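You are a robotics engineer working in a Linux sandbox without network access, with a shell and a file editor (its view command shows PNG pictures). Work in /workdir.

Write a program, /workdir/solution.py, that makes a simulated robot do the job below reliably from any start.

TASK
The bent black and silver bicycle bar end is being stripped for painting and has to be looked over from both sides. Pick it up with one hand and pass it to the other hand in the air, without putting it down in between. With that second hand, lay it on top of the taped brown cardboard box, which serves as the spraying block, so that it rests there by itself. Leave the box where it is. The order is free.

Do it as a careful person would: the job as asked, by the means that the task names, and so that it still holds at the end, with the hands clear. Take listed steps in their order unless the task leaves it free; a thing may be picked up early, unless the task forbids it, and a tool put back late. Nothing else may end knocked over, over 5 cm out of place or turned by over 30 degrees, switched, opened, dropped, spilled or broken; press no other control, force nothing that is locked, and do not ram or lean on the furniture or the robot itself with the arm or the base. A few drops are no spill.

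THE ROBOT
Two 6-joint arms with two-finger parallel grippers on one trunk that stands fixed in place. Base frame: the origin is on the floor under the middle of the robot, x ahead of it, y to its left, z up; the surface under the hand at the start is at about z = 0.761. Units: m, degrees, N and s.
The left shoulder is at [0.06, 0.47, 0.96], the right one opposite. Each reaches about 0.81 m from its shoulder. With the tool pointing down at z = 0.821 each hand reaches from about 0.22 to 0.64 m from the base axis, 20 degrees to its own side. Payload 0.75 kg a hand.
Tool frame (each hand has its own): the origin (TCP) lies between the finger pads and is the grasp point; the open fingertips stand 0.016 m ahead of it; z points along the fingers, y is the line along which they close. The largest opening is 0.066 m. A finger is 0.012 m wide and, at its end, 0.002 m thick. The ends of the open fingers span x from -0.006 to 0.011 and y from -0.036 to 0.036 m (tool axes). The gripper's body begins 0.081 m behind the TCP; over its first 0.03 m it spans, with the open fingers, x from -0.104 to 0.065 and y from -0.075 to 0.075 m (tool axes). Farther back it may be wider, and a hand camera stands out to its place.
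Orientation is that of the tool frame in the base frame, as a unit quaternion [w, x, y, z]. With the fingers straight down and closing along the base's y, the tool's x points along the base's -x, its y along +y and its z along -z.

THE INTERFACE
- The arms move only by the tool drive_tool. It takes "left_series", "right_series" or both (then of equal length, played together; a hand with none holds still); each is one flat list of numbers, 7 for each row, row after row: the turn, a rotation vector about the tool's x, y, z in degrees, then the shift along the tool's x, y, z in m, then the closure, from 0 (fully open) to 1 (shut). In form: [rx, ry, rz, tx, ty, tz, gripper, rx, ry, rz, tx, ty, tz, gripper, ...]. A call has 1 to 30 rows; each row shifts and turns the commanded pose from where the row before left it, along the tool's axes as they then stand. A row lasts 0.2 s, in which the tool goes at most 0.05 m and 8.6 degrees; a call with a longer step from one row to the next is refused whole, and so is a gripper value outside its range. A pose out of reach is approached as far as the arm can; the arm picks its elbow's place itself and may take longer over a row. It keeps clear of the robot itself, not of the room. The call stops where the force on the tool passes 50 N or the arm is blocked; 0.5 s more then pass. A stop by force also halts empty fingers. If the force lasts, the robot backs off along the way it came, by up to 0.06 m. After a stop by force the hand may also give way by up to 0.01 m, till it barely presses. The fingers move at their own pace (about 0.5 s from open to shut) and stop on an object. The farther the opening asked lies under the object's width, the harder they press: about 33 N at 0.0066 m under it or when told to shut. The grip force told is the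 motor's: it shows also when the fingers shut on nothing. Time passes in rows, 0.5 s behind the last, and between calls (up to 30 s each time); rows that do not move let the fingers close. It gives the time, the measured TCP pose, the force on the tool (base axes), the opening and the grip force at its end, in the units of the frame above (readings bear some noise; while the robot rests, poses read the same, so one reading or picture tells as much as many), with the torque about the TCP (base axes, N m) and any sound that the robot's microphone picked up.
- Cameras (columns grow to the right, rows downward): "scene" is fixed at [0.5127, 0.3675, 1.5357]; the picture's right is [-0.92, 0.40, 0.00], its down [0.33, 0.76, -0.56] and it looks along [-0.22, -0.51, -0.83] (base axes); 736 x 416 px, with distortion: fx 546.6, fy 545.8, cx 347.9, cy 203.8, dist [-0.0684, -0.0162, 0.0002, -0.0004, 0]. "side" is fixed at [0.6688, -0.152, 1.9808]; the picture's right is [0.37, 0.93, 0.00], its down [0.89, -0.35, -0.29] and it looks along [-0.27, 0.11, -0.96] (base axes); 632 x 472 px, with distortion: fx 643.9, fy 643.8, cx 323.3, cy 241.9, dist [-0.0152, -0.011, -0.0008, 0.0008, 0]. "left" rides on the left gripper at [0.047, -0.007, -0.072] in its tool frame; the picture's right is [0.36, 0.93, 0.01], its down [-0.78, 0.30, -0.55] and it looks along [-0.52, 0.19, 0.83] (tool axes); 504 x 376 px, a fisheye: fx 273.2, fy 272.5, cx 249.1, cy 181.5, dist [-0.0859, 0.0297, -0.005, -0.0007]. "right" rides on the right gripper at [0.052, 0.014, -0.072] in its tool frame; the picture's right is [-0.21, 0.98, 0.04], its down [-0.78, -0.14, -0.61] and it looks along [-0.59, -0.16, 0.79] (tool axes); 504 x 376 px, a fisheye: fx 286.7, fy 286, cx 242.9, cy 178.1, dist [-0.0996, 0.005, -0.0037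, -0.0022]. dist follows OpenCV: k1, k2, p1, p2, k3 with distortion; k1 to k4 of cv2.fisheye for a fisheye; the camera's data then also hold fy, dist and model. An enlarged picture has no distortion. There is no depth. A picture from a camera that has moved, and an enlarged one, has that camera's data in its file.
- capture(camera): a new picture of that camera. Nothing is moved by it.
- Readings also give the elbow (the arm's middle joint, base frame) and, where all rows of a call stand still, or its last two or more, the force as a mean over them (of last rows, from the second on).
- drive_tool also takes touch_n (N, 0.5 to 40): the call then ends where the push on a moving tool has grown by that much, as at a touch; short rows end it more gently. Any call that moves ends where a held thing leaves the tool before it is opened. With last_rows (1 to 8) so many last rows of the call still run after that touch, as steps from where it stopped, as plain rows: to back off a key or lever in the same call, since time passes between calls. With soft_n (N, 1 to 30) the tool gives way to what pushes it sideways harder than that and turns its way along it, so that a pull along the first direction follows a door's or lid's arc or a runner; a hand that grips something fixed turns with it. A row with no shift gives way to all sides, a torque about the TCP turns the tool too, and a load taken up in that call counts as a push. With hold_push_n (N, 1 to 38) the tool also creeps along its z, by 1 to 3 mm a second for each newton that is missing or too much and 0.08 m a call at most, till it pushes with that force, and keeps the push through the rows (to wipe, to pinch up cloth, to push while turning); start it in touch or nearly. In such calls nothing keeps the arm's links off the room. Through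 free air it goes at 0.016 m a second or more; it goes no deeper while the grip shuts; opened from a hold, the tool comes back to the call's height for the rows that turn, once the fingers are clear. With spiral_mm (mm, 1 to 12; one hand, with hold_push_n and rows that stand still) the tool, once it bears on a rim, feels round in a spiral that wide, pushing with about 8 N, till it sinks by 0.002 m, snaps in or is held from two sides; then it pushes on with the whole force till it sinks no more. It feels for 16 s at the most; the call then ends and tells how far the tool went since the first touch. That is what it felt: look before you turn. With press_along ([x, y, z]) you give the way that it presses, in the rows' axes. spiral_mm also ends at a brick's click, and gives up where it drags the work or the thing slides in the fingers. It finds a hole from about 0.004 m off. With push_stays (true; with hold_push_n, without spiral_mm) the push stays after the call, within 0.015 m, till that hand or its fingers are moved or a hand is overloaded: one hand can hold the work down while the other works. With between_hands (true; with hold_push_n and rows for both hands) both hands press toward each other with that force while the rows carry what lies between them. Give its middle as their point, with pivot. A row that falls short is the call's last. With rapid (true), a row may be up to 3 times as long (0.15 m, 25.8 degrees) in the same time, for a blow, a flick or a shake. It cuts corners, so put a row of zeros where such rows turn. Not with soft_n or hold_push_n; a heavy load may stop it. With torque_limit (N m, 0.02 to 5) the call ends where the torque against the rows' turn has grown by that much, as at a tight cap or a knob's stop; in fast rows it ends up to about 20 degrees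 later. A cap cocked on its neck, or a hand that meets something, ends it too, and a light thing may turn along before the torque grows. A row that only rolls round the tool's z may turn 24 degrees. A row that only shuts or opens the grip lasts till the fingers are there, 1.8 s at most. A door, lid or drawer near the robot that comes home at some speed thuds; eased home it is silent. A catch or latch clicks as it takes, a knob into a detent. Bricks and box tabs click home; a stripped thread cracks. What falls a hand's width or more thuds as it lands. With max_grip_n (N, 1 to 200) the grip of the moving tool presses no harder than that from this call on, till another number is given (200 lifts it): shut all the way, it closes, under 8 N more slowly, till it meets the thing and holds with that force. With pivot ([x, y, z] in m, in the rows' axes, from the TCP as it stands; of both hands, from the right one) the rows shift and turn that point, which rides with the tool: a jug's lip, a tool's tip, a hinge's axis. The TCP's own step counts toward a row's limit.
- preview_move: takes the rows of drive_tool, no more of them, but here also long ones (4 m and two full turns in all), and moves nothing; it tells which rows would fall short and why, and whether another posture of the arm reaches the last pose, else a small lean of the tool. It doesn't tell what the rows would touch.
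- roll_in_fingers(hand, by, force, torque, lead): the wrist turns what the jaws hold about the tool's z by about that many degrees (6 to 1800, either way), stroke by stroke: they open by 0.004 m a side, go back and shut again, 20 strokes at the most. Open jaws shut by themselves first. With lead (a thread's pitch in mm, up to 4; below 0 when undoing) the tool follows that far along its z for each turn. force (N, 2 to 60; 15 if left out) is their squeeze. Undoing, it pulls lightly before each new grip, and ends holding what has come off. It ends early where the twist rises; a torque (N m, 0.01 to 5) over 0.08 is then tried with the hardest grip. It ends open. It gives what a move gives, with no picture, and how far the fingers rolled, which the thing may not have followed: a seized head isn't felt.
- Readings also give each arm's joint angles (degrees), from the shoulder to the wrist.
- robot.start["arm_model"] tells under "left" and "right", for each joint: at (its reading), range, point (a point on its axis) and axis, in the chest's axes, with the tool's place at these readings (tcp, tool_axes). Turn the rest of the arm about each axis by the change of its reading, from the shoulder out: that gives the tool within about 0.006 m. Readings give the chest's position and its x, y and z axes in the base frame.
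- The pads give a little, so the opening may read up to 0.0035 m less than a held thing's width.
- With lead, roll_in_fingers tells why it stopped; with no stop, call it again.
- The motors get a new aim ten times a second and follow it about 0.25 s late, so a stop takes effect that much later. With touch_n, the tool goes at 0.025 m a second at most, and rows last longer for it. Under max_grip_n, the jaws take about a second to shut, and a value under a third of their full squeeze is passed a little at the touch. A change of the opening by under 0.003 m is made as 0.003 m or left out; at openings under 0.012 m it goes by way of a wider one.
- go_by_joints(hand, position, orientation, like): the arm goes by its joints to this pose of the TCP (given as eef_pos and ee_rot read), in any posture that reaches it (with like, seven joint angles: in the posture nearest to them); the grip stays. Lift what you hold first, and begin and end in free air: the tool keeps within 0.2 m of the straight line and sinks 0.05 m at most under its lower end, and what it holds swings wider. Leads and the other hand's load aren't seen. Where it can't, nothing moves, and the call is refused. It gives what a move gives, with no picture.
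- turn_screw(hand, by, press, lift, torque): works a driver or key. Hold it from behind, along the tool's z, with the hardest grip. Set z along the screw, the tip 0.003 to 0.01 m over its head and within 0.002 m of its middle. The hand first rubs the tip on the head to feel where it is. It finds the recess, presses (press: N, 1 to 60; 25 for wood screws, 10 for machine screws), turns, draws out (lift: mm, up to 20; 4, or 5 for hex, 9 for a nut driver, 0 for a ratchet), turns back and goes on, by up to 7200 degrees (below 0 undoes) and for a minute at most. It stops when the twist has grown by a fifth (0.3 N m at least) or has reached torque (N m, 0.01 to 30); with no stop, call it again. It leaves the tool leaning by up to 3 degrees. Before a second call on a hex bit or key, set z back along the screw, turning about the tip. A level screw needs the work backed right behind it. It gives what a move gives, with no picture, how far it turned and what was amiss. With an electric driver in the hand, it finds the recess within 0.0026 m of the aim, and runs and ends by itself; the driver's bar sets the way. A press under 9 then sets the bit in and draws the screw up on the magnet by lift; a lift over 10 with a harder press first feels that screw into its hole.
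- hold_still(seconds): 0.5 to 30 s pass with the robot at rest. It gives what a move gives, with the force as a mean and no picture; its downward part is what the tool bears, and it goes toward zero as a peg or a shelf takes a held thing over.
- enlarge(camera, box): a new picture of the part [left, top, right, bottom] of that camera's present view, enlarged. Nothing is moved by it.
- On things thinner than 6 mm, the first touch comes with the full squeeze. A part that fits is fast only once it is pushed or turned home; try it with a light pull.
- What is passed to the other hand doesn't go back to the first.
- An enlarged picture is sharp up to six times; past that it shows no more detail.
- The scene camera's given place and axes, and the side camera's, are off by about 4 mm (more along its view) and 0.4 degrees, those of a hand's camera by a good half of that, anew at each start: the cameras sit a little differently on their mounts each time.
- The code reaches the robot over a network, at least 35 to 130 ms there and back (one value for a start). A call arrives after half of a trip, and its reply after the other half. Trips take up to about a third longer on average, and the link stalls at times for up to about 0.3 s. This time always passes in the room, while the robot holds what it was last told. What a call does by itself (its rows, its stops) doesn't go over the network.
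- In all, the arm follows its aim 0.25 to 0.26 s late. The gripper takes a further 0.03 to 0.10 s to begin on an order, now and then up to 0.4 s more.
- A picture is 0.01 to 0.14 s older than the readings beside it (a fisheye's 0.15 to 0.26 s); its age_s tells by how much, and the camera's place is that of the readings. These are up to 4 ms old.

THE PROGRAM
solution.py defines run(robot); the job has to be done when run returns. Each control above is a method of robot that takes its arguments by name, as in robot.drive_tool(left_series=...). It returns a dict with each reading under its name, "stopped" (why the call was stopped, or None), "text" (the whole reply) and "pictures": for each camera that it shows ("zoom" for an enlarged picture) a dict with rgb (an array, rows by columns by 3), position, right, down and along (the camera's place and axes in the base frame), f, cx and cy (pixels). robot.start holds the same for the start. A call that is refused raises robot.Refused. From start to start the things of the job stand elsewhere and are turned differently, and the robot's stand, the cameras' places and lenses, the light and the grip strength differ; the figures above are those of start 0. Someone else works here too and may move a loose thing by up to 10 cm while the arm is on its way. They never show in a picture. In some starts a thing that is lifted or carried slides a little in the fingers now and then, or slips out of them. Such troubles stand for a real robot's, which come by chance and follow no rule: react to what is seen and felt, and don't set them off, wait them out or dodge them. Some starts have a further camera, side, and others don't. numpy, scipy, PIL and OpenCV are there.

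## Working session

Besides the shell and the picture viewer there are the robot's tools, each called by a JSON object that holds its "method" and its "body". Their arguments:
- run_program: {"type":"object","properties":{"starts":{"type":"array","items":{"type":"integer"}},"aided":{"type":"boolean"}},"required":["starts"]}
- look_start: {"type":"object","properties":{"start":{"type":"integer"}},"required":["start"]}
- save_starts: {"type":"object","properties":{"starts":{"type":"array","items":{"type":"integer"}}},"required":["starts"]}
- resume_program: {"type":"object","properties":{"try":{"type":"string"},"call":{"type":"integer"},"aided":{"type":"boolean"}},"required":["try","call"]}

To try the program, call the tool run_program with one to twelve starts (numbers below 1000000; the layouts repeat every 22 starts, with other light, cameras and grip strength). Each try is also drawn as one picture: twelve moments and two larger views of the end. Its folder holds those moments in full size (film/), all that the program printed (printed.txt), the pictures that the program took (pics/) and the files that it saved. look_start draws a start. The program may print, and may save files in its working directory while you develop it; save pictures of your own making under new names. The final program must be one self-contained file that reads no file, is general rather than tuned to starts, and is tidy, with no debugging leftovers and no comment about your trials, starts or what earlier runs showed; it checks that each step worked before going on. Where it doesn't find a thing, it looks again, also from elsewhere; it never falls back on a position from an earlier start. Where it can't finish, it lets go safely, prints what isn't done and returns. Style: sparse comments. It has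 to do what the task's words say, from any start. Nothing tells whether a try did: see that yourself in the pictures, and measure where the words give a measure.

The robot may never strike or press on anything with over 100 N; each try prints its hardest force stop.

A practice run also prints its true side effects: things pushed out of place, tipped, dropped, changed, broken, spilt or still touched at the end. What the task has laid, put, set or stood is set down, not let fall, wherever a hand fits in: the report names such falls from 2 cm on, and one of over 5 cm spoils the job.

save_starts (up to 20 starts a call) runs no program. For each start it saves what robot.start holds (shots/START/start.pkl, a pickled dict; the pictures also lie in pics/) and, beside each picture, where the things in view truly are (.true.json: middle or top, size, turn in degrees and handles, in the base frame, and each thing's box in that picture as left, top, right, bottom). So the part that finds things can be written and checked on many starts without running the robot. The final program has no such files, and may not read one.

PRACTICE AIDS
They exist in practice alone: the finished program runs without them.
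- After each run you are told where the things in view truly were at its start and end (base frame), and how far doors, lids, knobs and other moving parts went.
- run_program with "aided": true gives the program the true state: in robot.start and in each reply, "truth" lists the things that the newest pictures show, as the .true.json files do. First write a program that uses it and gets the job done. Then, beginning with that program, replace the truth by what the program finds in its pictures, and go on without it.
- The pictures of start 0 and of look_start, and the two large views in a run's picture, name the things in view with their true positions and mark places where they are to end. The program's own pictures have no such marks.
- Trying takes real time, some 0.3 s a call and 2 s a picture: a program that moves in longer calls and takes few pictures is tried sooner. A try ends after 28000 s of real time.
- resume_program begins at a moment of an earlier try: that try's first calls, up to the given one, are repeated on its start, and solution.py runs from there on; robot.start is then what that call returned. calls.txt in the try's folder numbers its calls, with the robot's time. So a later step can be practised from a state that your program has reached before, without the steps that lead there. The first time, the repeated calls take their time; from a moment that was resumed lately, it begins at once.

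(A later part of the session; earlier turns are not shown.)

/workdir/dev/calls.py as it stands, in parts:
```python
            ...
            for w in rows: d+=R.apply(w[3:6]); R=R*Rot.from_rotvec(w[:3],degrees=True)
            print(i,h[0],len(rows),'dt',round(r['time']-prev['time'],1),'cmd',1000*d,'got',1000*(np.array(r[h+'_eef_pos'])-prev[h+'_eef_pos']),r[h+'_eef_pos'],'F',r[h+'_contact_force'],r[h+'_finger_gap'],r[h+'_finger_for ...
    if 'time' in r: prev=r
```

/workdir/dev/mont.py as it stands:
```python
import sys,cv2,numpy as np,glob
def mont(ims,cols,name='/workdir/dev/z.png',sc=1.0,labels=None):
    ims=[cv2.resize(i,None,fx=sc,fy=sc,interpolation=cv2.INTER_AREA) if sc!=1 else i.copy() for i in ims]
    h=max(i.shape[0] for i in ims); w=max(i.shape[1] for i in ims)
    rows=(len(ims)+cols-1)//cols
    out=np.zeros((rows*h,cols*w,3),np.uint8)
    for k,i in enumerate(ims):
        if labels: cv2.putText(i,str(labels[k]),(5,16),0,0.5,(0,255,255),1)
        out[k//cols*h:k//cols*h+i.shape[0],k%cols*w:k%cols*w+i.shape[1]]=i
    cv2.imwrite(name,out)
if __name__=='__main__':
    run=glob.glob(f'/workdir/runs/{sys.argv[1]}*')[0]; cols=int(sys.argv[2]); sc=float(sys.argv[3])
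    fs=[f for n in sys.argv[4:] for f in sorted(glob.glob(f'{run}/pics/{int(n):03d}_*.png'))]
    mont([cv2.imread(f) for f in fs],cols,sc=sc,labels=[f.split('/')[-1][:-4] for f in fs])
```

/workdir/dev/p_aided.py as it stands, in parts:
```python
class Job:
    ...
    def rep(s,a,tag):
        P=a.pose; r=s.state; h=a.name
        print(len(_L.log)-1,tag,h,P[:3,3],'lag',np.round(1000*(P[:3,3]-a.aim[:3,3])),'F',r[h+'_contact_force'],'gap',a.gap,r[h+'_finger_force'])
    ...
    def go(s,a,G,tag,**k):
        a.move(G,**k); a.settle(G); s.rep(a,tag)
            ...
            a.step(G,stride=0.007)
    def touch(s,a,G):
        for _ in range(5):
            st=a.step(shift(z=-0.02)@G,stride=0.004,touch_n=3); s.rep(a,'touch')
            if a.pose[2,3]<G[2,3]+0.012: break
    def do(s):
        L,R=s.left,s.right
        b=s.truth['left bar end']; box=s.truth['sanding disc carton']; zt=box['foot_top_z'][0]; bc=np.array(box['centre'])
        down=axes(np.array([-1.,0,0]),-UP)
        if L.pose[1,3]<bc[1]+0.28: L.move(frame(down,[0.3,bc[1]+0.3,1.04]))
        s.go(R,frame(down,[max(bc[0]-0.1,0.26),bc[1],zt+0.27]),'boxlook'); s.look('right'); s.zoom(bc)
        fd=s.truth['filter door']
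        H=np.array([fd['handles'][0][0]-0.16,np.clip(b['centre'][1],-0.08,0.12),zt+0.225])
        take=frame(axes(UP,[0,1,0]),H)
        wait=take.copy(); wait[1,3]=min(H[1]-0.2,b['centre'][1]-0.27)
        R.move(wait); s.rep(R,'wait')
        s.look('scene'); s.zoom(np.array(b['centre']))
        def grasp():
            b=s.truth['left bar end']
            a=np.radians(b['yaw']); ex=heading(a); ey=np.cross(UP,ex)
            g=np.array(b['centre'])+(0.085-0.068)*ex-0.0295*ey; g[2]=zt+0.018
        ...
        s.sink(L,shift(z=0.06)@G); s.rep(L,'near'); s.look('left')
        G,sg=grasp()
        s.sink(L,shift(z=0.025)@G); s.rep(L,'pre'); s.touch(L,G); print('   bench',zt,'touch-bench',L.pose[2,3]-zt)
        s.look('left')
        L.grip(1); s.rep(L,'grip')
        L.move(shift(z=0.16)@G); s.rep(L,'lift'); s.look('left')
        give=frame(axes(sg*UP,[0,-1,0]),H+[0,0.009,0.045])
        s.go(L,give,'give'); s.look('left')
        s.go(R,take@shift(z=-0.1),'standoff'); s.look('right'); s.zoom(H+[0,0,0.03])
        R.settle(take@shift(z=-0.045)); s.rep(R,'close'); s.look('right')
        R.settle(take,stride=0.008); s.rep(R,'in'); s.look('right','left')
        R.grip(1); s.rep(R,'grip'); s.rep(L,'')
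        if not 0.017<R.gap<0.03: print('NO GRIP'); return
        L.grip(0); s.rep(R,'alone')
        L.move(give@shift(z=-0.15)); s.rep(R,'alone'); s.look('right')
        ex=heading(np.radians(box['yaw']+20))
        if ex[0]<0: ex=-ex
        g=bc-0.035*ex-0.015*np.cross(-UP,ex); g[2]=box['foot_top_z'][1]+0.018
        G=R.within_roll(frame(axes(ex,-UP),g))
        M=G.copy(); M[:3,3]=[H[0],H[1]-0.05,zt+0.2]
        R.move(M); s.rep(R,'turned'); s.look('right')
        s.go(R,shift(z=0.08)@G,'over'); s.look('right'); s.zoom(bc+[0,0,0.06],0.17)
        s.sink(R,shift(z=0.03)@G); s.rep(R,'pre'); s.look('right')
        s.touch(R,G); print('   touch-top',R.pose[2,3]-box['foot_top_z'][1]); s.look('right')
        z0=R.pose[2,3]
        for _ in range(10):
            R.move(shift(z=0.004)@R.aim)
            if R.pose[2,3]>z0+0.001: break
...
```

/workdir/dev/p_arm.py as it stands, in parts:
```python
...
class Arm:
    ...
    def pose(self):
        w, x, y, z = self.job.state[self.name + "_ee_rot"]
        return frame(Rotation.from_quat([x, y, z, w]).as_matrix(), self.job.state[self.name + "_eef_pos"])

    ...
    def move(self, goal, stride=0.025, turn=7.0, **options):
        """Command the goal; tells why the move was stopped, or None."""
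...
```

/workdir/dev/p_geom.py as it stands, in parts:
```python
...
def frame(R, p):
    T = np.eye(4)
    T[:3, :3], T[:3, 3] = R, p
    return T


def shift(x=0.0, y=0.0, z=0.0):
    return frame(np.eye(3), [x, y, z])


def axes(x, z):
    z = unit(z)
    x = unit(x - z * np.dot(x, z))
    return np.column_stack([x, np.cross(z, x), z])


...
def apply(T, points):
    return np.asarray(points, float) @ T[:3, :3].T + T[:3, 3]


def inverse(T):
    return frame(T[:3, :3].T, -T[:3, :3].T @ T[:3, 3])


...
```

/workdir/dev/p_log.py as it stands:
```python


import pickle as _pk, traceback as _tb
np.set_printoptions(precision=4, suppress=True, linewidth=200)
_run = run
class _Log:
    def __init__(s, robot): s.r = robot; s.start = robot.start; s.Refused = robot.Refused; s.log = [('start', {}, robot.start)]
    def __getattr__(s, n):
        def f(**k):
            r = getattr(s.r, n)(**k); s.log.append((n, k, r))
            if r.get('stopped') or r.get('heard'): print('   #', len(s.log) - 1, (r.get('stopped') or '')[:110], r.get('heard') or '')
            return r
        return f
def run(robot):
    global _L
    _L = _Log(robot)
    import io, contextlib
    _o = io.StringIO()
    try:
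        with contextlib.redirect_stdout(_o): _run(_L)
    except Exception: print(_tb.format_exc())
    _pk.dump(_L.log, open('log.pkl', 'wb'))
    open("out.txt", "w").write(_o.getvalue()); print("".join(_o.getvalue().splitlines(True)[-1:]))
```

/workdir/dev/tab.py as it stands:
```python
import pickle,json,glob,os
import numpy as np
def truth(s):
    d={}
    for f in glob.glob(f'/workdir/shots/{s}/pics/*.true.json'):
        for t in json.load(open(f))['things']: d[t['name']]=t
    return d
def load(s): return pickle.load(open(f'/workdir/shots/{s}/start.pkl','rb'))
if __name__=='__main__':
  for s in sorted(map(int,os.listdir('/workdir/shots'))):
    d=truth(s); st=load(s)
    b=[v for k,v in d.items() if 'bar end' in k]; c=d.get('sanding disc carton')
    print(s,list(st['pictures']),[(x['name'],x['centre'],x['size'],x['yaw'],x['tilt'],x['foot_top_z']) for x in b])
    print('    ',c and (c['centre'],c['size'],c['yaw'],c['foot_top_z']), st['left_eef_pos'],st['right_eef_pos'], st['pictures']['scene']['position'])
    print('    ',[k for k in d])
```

View /workdir/dev/z.png

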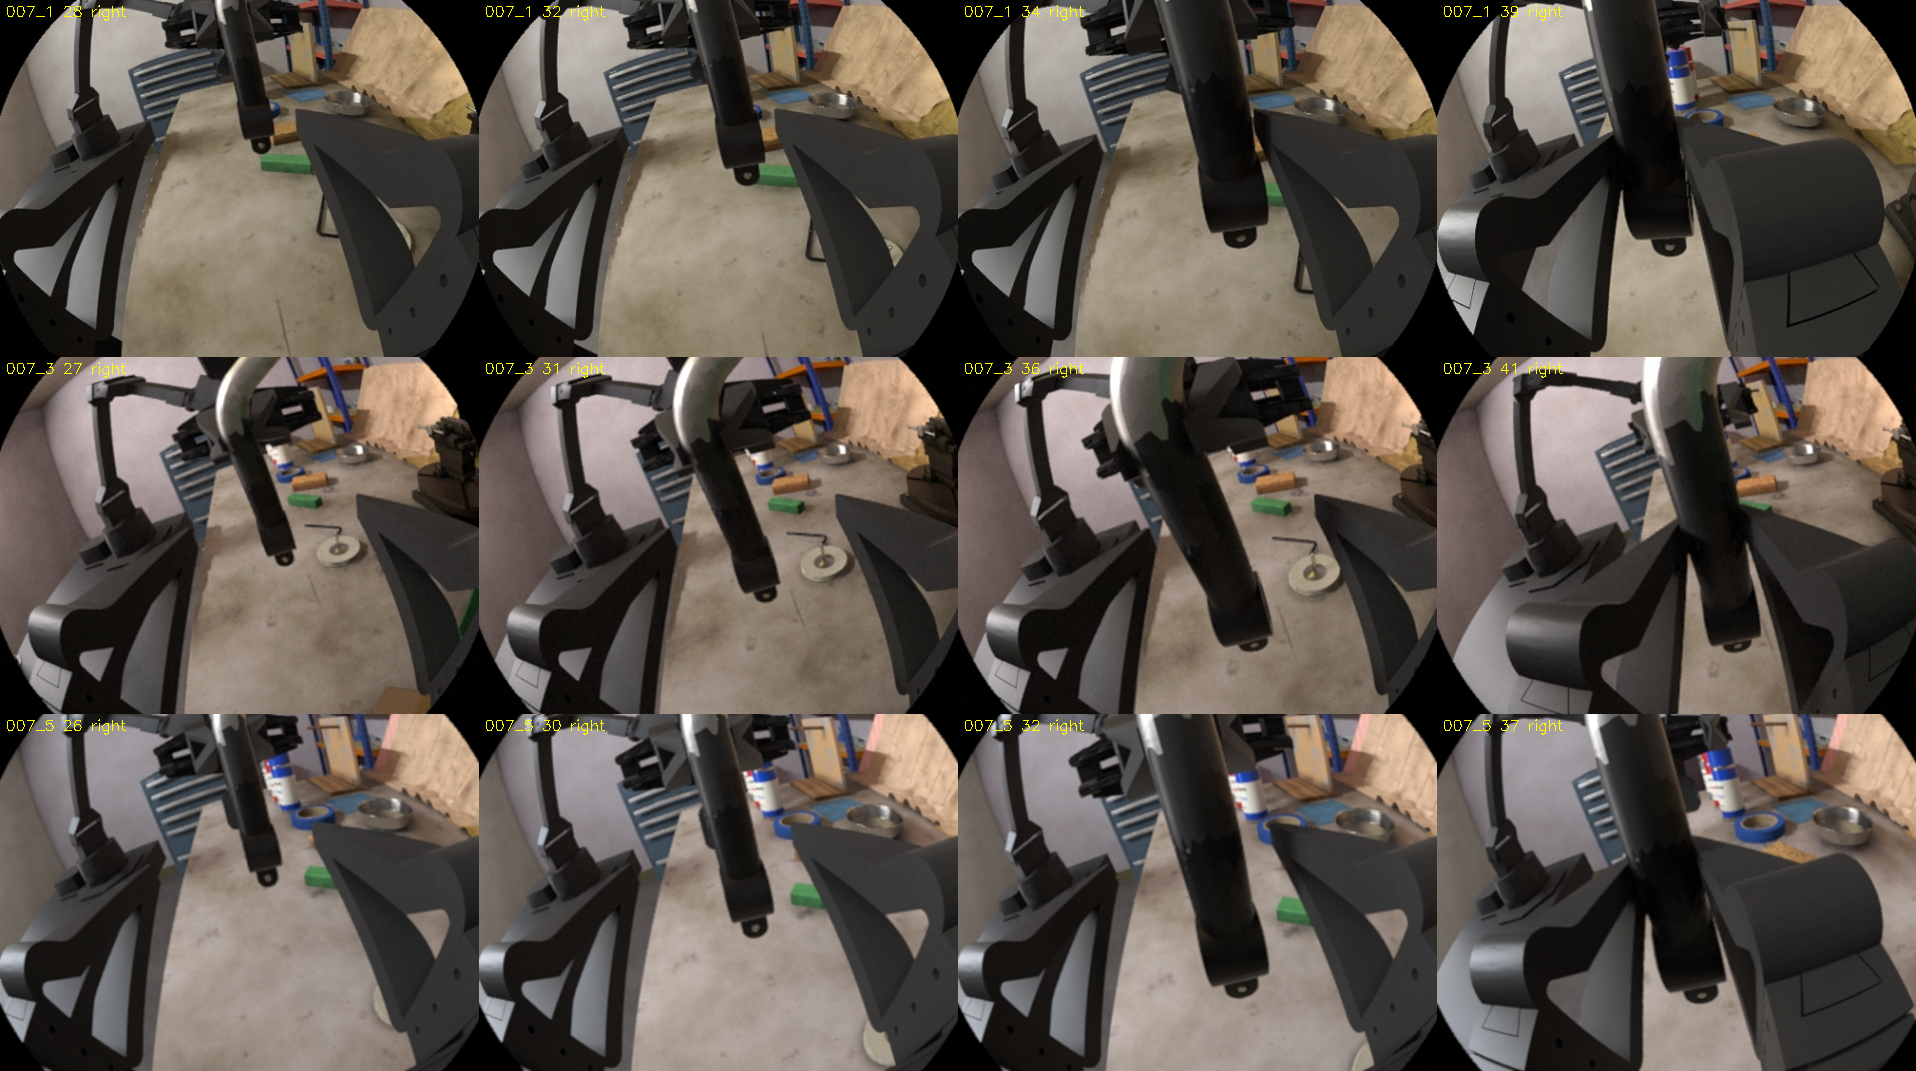

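```bash
cd /workdir; cat > dev/p_view.py <<'E'

# ----------------------------------------------------------------- pictures

# Hull of one finger: tool x, distance outward from its pad, tool z.
FINGER = np.array([[x, y, z] for z, low, high, thick in (
    (0.018, -0.007, 0.007, 0.004), (-0.02, -0.018, 0.020, 0.020),
    (-0.04, -0.024, 0.036, 0.032), (-0.068, -0.026, 0.036, 0.032))
    for x in (low, high) for y in (-0.001, thick)])


def sample(image, pixels, outside=0.0):
    """Bilinear values at an array of pixels of any shape."""
    flat = pixels.reshape(-1, 2).astype(np.float32)
    padded = np.concatenate([flat, np.zeros((-len(flat) % 512, 2), np.float32)]).reshape(-1, 512, 2)
    values = cv2.remap(image, padded, None, cv2.INTER_LINEAR, borderValue=(outside,) * 4)
    return values.reshape(-1, *image.shape[2:])[:len(flat)].reshape(pixels.shape[:-1] + image.shape[2:])


class View:
    """A picture with its camera; for a hand camera also the tool pose, and the fingers masked out."""

    def __init__(self, name, picture, tool=None, gap=None):
        self.name, self.picture, self.tool = name, picture, tool
        self.camera = frame(axes(np.array(picture["right"]), picture["along"]), picture["position"])
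        self.rgb = np.asarray(picture["rgb"], np.float32)
        self.log = cv2.GaussianBlur(np.log(self.rgb + 20.0), (0, 0), 0.8)
        self.height, self.width = self.rgb.shape[:2]
        free = np.zeros((self.height, self.width), np.uint8)
        free[3:-3, 3:-3] = 1
        if tool is not None:
            self.mask_hand(free, gap)
        self.free = free.astype(np.float32)

    def mask_hand(self, free, gap):
        t = np.linspace(0, 1, 6)[:, None, None, None]
        for side in (-1, 1):
            for i in range(0, len(FINGER) - 4, 4):
                corners = (FINGER[i:i + 8] + [0, gap / 2, 0]) * [1, side, 1]
                points = (corners[:, None] * t + corners * (1 - t)).reshape(-1, 3)
                pixels = self.project(apply(self.tool, points))
                cv2.fillConvexPoly(free, cv2.convexHull(np.round(pixels).astype(np.int32)), 0)
        rows, cols = np.indices(free.shape)
        radius = np.hypot(cols - self.picture["cx"], rows - self.picture["cy"]).astype(int)
        lit = np.bincount(radius.ravel(), (self.rgb.max(2) > 14).ravel()) / np.maximum(np.bincount(radius.ravel()), 1)
        free[radius > np.flatnonzero(np.r_[True, lit > 0.15]).max() - 7] = 0

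    def project(self, points):
        p = self.picture
        local = (points - self.camera[:3, 3]) @ self.camera[:3, :3]
        xy, z = local[..., :2], local[..., 2]
        r = np.linalg.norm(xy, axis=-1) + 1e-9
        if p.get("model") == "fisheye":
            angle = np.arctan2(r, z)
            square = np.minimum(angle, 1.3) ** 2
            xy = xy * (angle / r * np.polyval([*p["dist"][::-1], 1], square))[..., None]
        else:
            xy = xy / np.maximum(z, 1e-3)[..., None]
            if p.get("dist") is not None:
                k1, k2, p1, p2, k3 = p["dist"]
                x, y = np.moveaxis(np.clip(xy, -2, 2), -1, 0)
                square = np.minimum(x * x + y * y, 1.3)
                xy = xy * np.polyval([k3, k2, k1, 1], square)[..., None] + np.stack(
                    [2 * p1 * x * y + p2 * (square + 2 * x * x), p1 * (square + 2 * y * y) + 2 * p2 * x * y], -1)
        return np.clip(xy * [p["f"], p.get("fy", p["f"])] + [p["cx"], p["cy"]], -5000, 5000)

    def sees(self, points):
        return sample(self.free, self.project(points)) > 0.99

E
cat > dev/lib.py <<'E'
import sys,pickle,glob,time; sys.path.insert(0,'/workdir/dev')
from tab import truth,load
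from mont import mont
import os
for _p in ('geom','view','fit','find'):
    if os.path.exists(f'/workdir/dev/p_{_p}.py'): exec(compile(open(f'/workdir/dev/p_{_p}.py').read(),f'/workdir/dev/p_{_p}.py','exec'))
np.set_printoptions(precision=4,suppress=True,linewidth=200)
def toolpose(st,h):
    w,x,y,z=st[h+'_ee_rot']; return frame(Rotation.from_quat([x,y,z,w]).as_matrix(),st[h+'_eef_pos'])
def mkview(st,name,pic):
    return View(name,pic,toolpose(st,name),st[name+'_finger_gap']) if name in('left','right') else View(name,pic)
def startviews(s):
    st=load(s); return {c:mkview(st,c,p) for c,p in st['pictures'].items()}
def getlog(run): return pickle.load(open(f'/workdir/runs/{run.replace("_","_start")}/log.pkl','rb'))
def logview(log,i):
    st=[r for n,k,r in log[:i+1] if 'time' in r][-1]; n,k,r=log[i]
    return mkview(st,k['camera'],list(r['pictures'].values())[0])
def bgr(v,g=0.7): return (255*(v.rgb[...,::-1]/255)**g).astype('u1').copy()
E
cat > dev/t_mask.py <<'E'
from lib import *
vs=[startviews(s)[c] for s,c in ((0,'left'),(1,'right'),(9,'left'),(12,'right'),(20,'left'))]+[logview(getlog('007_1'),39),logview(getlog('007_3'),41),logview(getlog('007_3'),21)]
ims=[]
for v in vs:
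    im=bgr(v); cs,_=cv2.findContours(v.free.astype('u1'),cv2.RETR_LIST,cv2.CHAIN_APPROX_NONE); cv2.drawContours(im,cs,-1,(0,255,0),1); ims.append(im)
mont(ims,4,sc=0.8)
E
cd dev; python3 t_mask.py
```

```text
(no output)
```

View /workdir/dev/z.png

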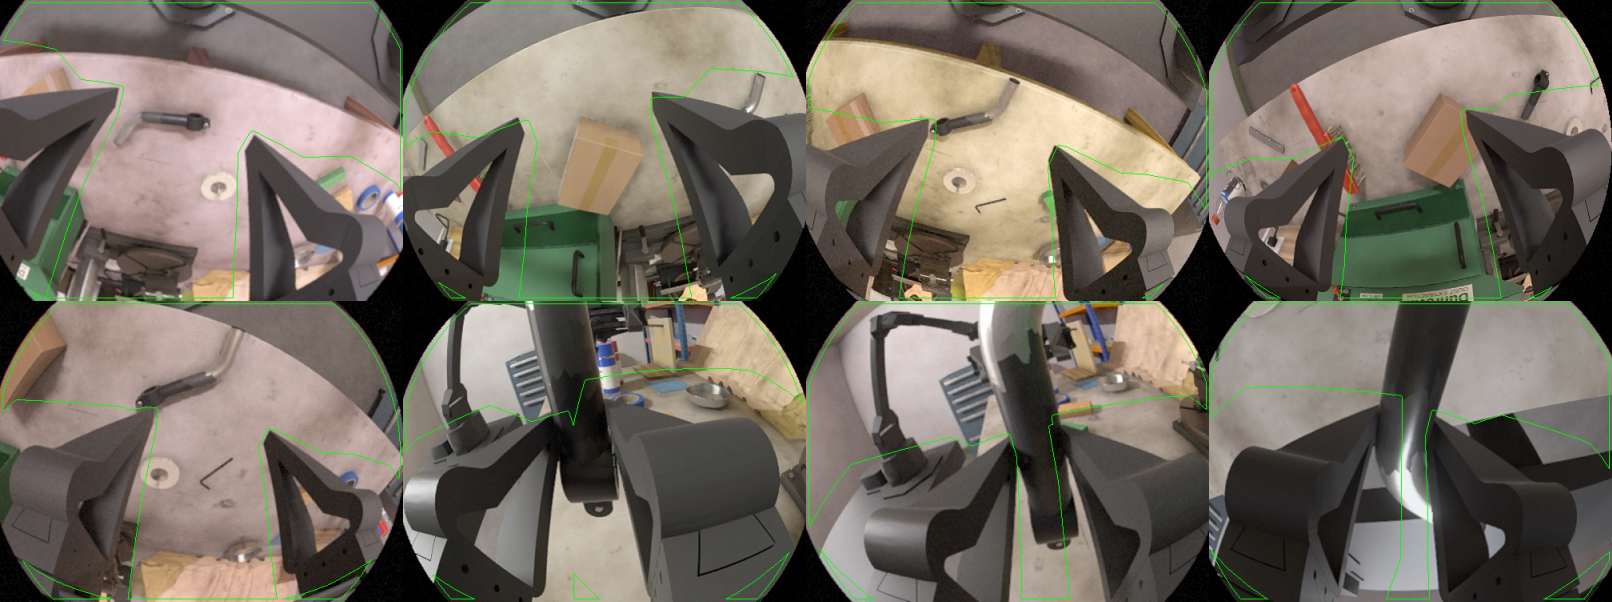

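```bash
cd /workdir; python3 - <<'E'
s=open('dev/p_view.py').read()
a=s.index('# Hull of one'); b=s.index('def sample')
s=s[:a]+'''# Sections of a finger: tool z, least and greatest tool x, thickness.
FINGER = np.array([[0.019, -0.007, 0.007, 0.004], [0.0, -0.012, 0.012, 0.011], [-0.02, -0.018, 0.017, 0.019],
                   [-0.038, -0.022, 0.030, 0.030], [-0.05, -0.024, 0.033, 0.034], [-0.075, -0.026, 0.033, 0.05]])


'''+s[b:]
a=s.index('        t = np.linspace(0, 1, 6)'); b=s.index('        rows, cols = np.indices')
s=s[:a]+'''        steps = np.linspace(0, 1, 6)
        for side in (-1, 1):
            grid = [[[[low + (high - low) * u, side * (gap / 2 - 0.0015 + thick * v), z] for v in steps]
                     for u in steps] for z, low, high, thick in FINGER]
            pixels = np.round(self.project(apply(self.tool, grid))).astype(np.int32)
            for i, j, k in np.ndindex(len(FINGER) - 1, 5, 5):
                cv2.fillConvexPoly(free, cv2.convexHull(pixels[i:i + 2, j:j + 2, k:k + 2].reshape(-1, 2)), 0)
'''+s[b:]
s=s.replace('''    def __init__(self, name, picture, tool=None, gap=None):
        self.name, self.picture, self.tool = name, picture, tool
''','''    def __init__(self, name, picture, mount=None, gap=None):
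        self.name, self.picture = name, picture
''').replace('''        self.rgb = np.asarray''','''        self.tool = None if mount is None else self.camera @ inverse(mount)
        self.rgb = np.asarray''').replace("        if tool is not None:\n","        if mount is not None:\n")
s=s.replace('''frame(axes(np.array(picture["right"]), picture["along"]), picture["position"])''','camera_pose(picture)')
s=s.replace('class View:','''def camera_pose(picture):
    return frame(axes(np.array(picture["right"]), picture["along"]), picture["position"])


class View:''')
open('dev/p_view.py','w').write(s)
s=open('dev/lib.py').read()
s=s.replace("def mkview(st,name,pic):\n    return View(name,pic,toolpose(st,name),","def mkview(st,name,pic,s0=None):\n    s0=s0 or st\n    return View(name,pic,inverse(toolpose(s0,name))@camera_pose(s0['pictures'][name]),").replace("values())[0])","values())[0],log[0][2])")
open('dev/lib.py','w').write(s)
s=open('dev/p_aided.py').read()
a=s.index('    def touch'); b=s.index('    def do')
s=s[:a]+'''    def touch(s,a,G):
        hist=[]
        for _ in range(25):
            a.move(shift(z=-0.003)@a.aim); z=a.pose[2,3]; hist.append((z,s.state[a.name+'_contact_force'][2]))
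            if len(hist)>2 and z<G[2,3]+0.016 and hist[-3][0]-z<0.0015 and hist[-1][1]>8: break
        print('   steps',' '.join(f'{1000*(z-G[2,3]):.1f}/{f:.0f}' for z,f in hist))
        a.move(shift(z=0.012)@a.aim); s.rep(a,'touch')
'''+s[b:]
s=s.replace("np.clip(b['centre'][1],-0.08,0.12)","np.clip(b['centre'][1],-0.05,0.05)").replace("[H[0],H[1]-0.05,zt+0.2]","[H[0]-0.02,H[1]-0.12,zt+0.2]").replace("[0][0]-0.16,","[0][0]-0.17,")
s=s.replace("s.go(R,take@shift(z=-0.1),'standoff')","s.go(R,take@shift(x=0.07,z=-0.1),'standoff')")
open('dev/p_aided.py','w').write(s)
E
cat dev/p_geom.py dev/p_arm.py dev/p_aided.py dev/p_log.py > solution.py; cd dev; python3 t_mask.py
```

```text
(no output)
```

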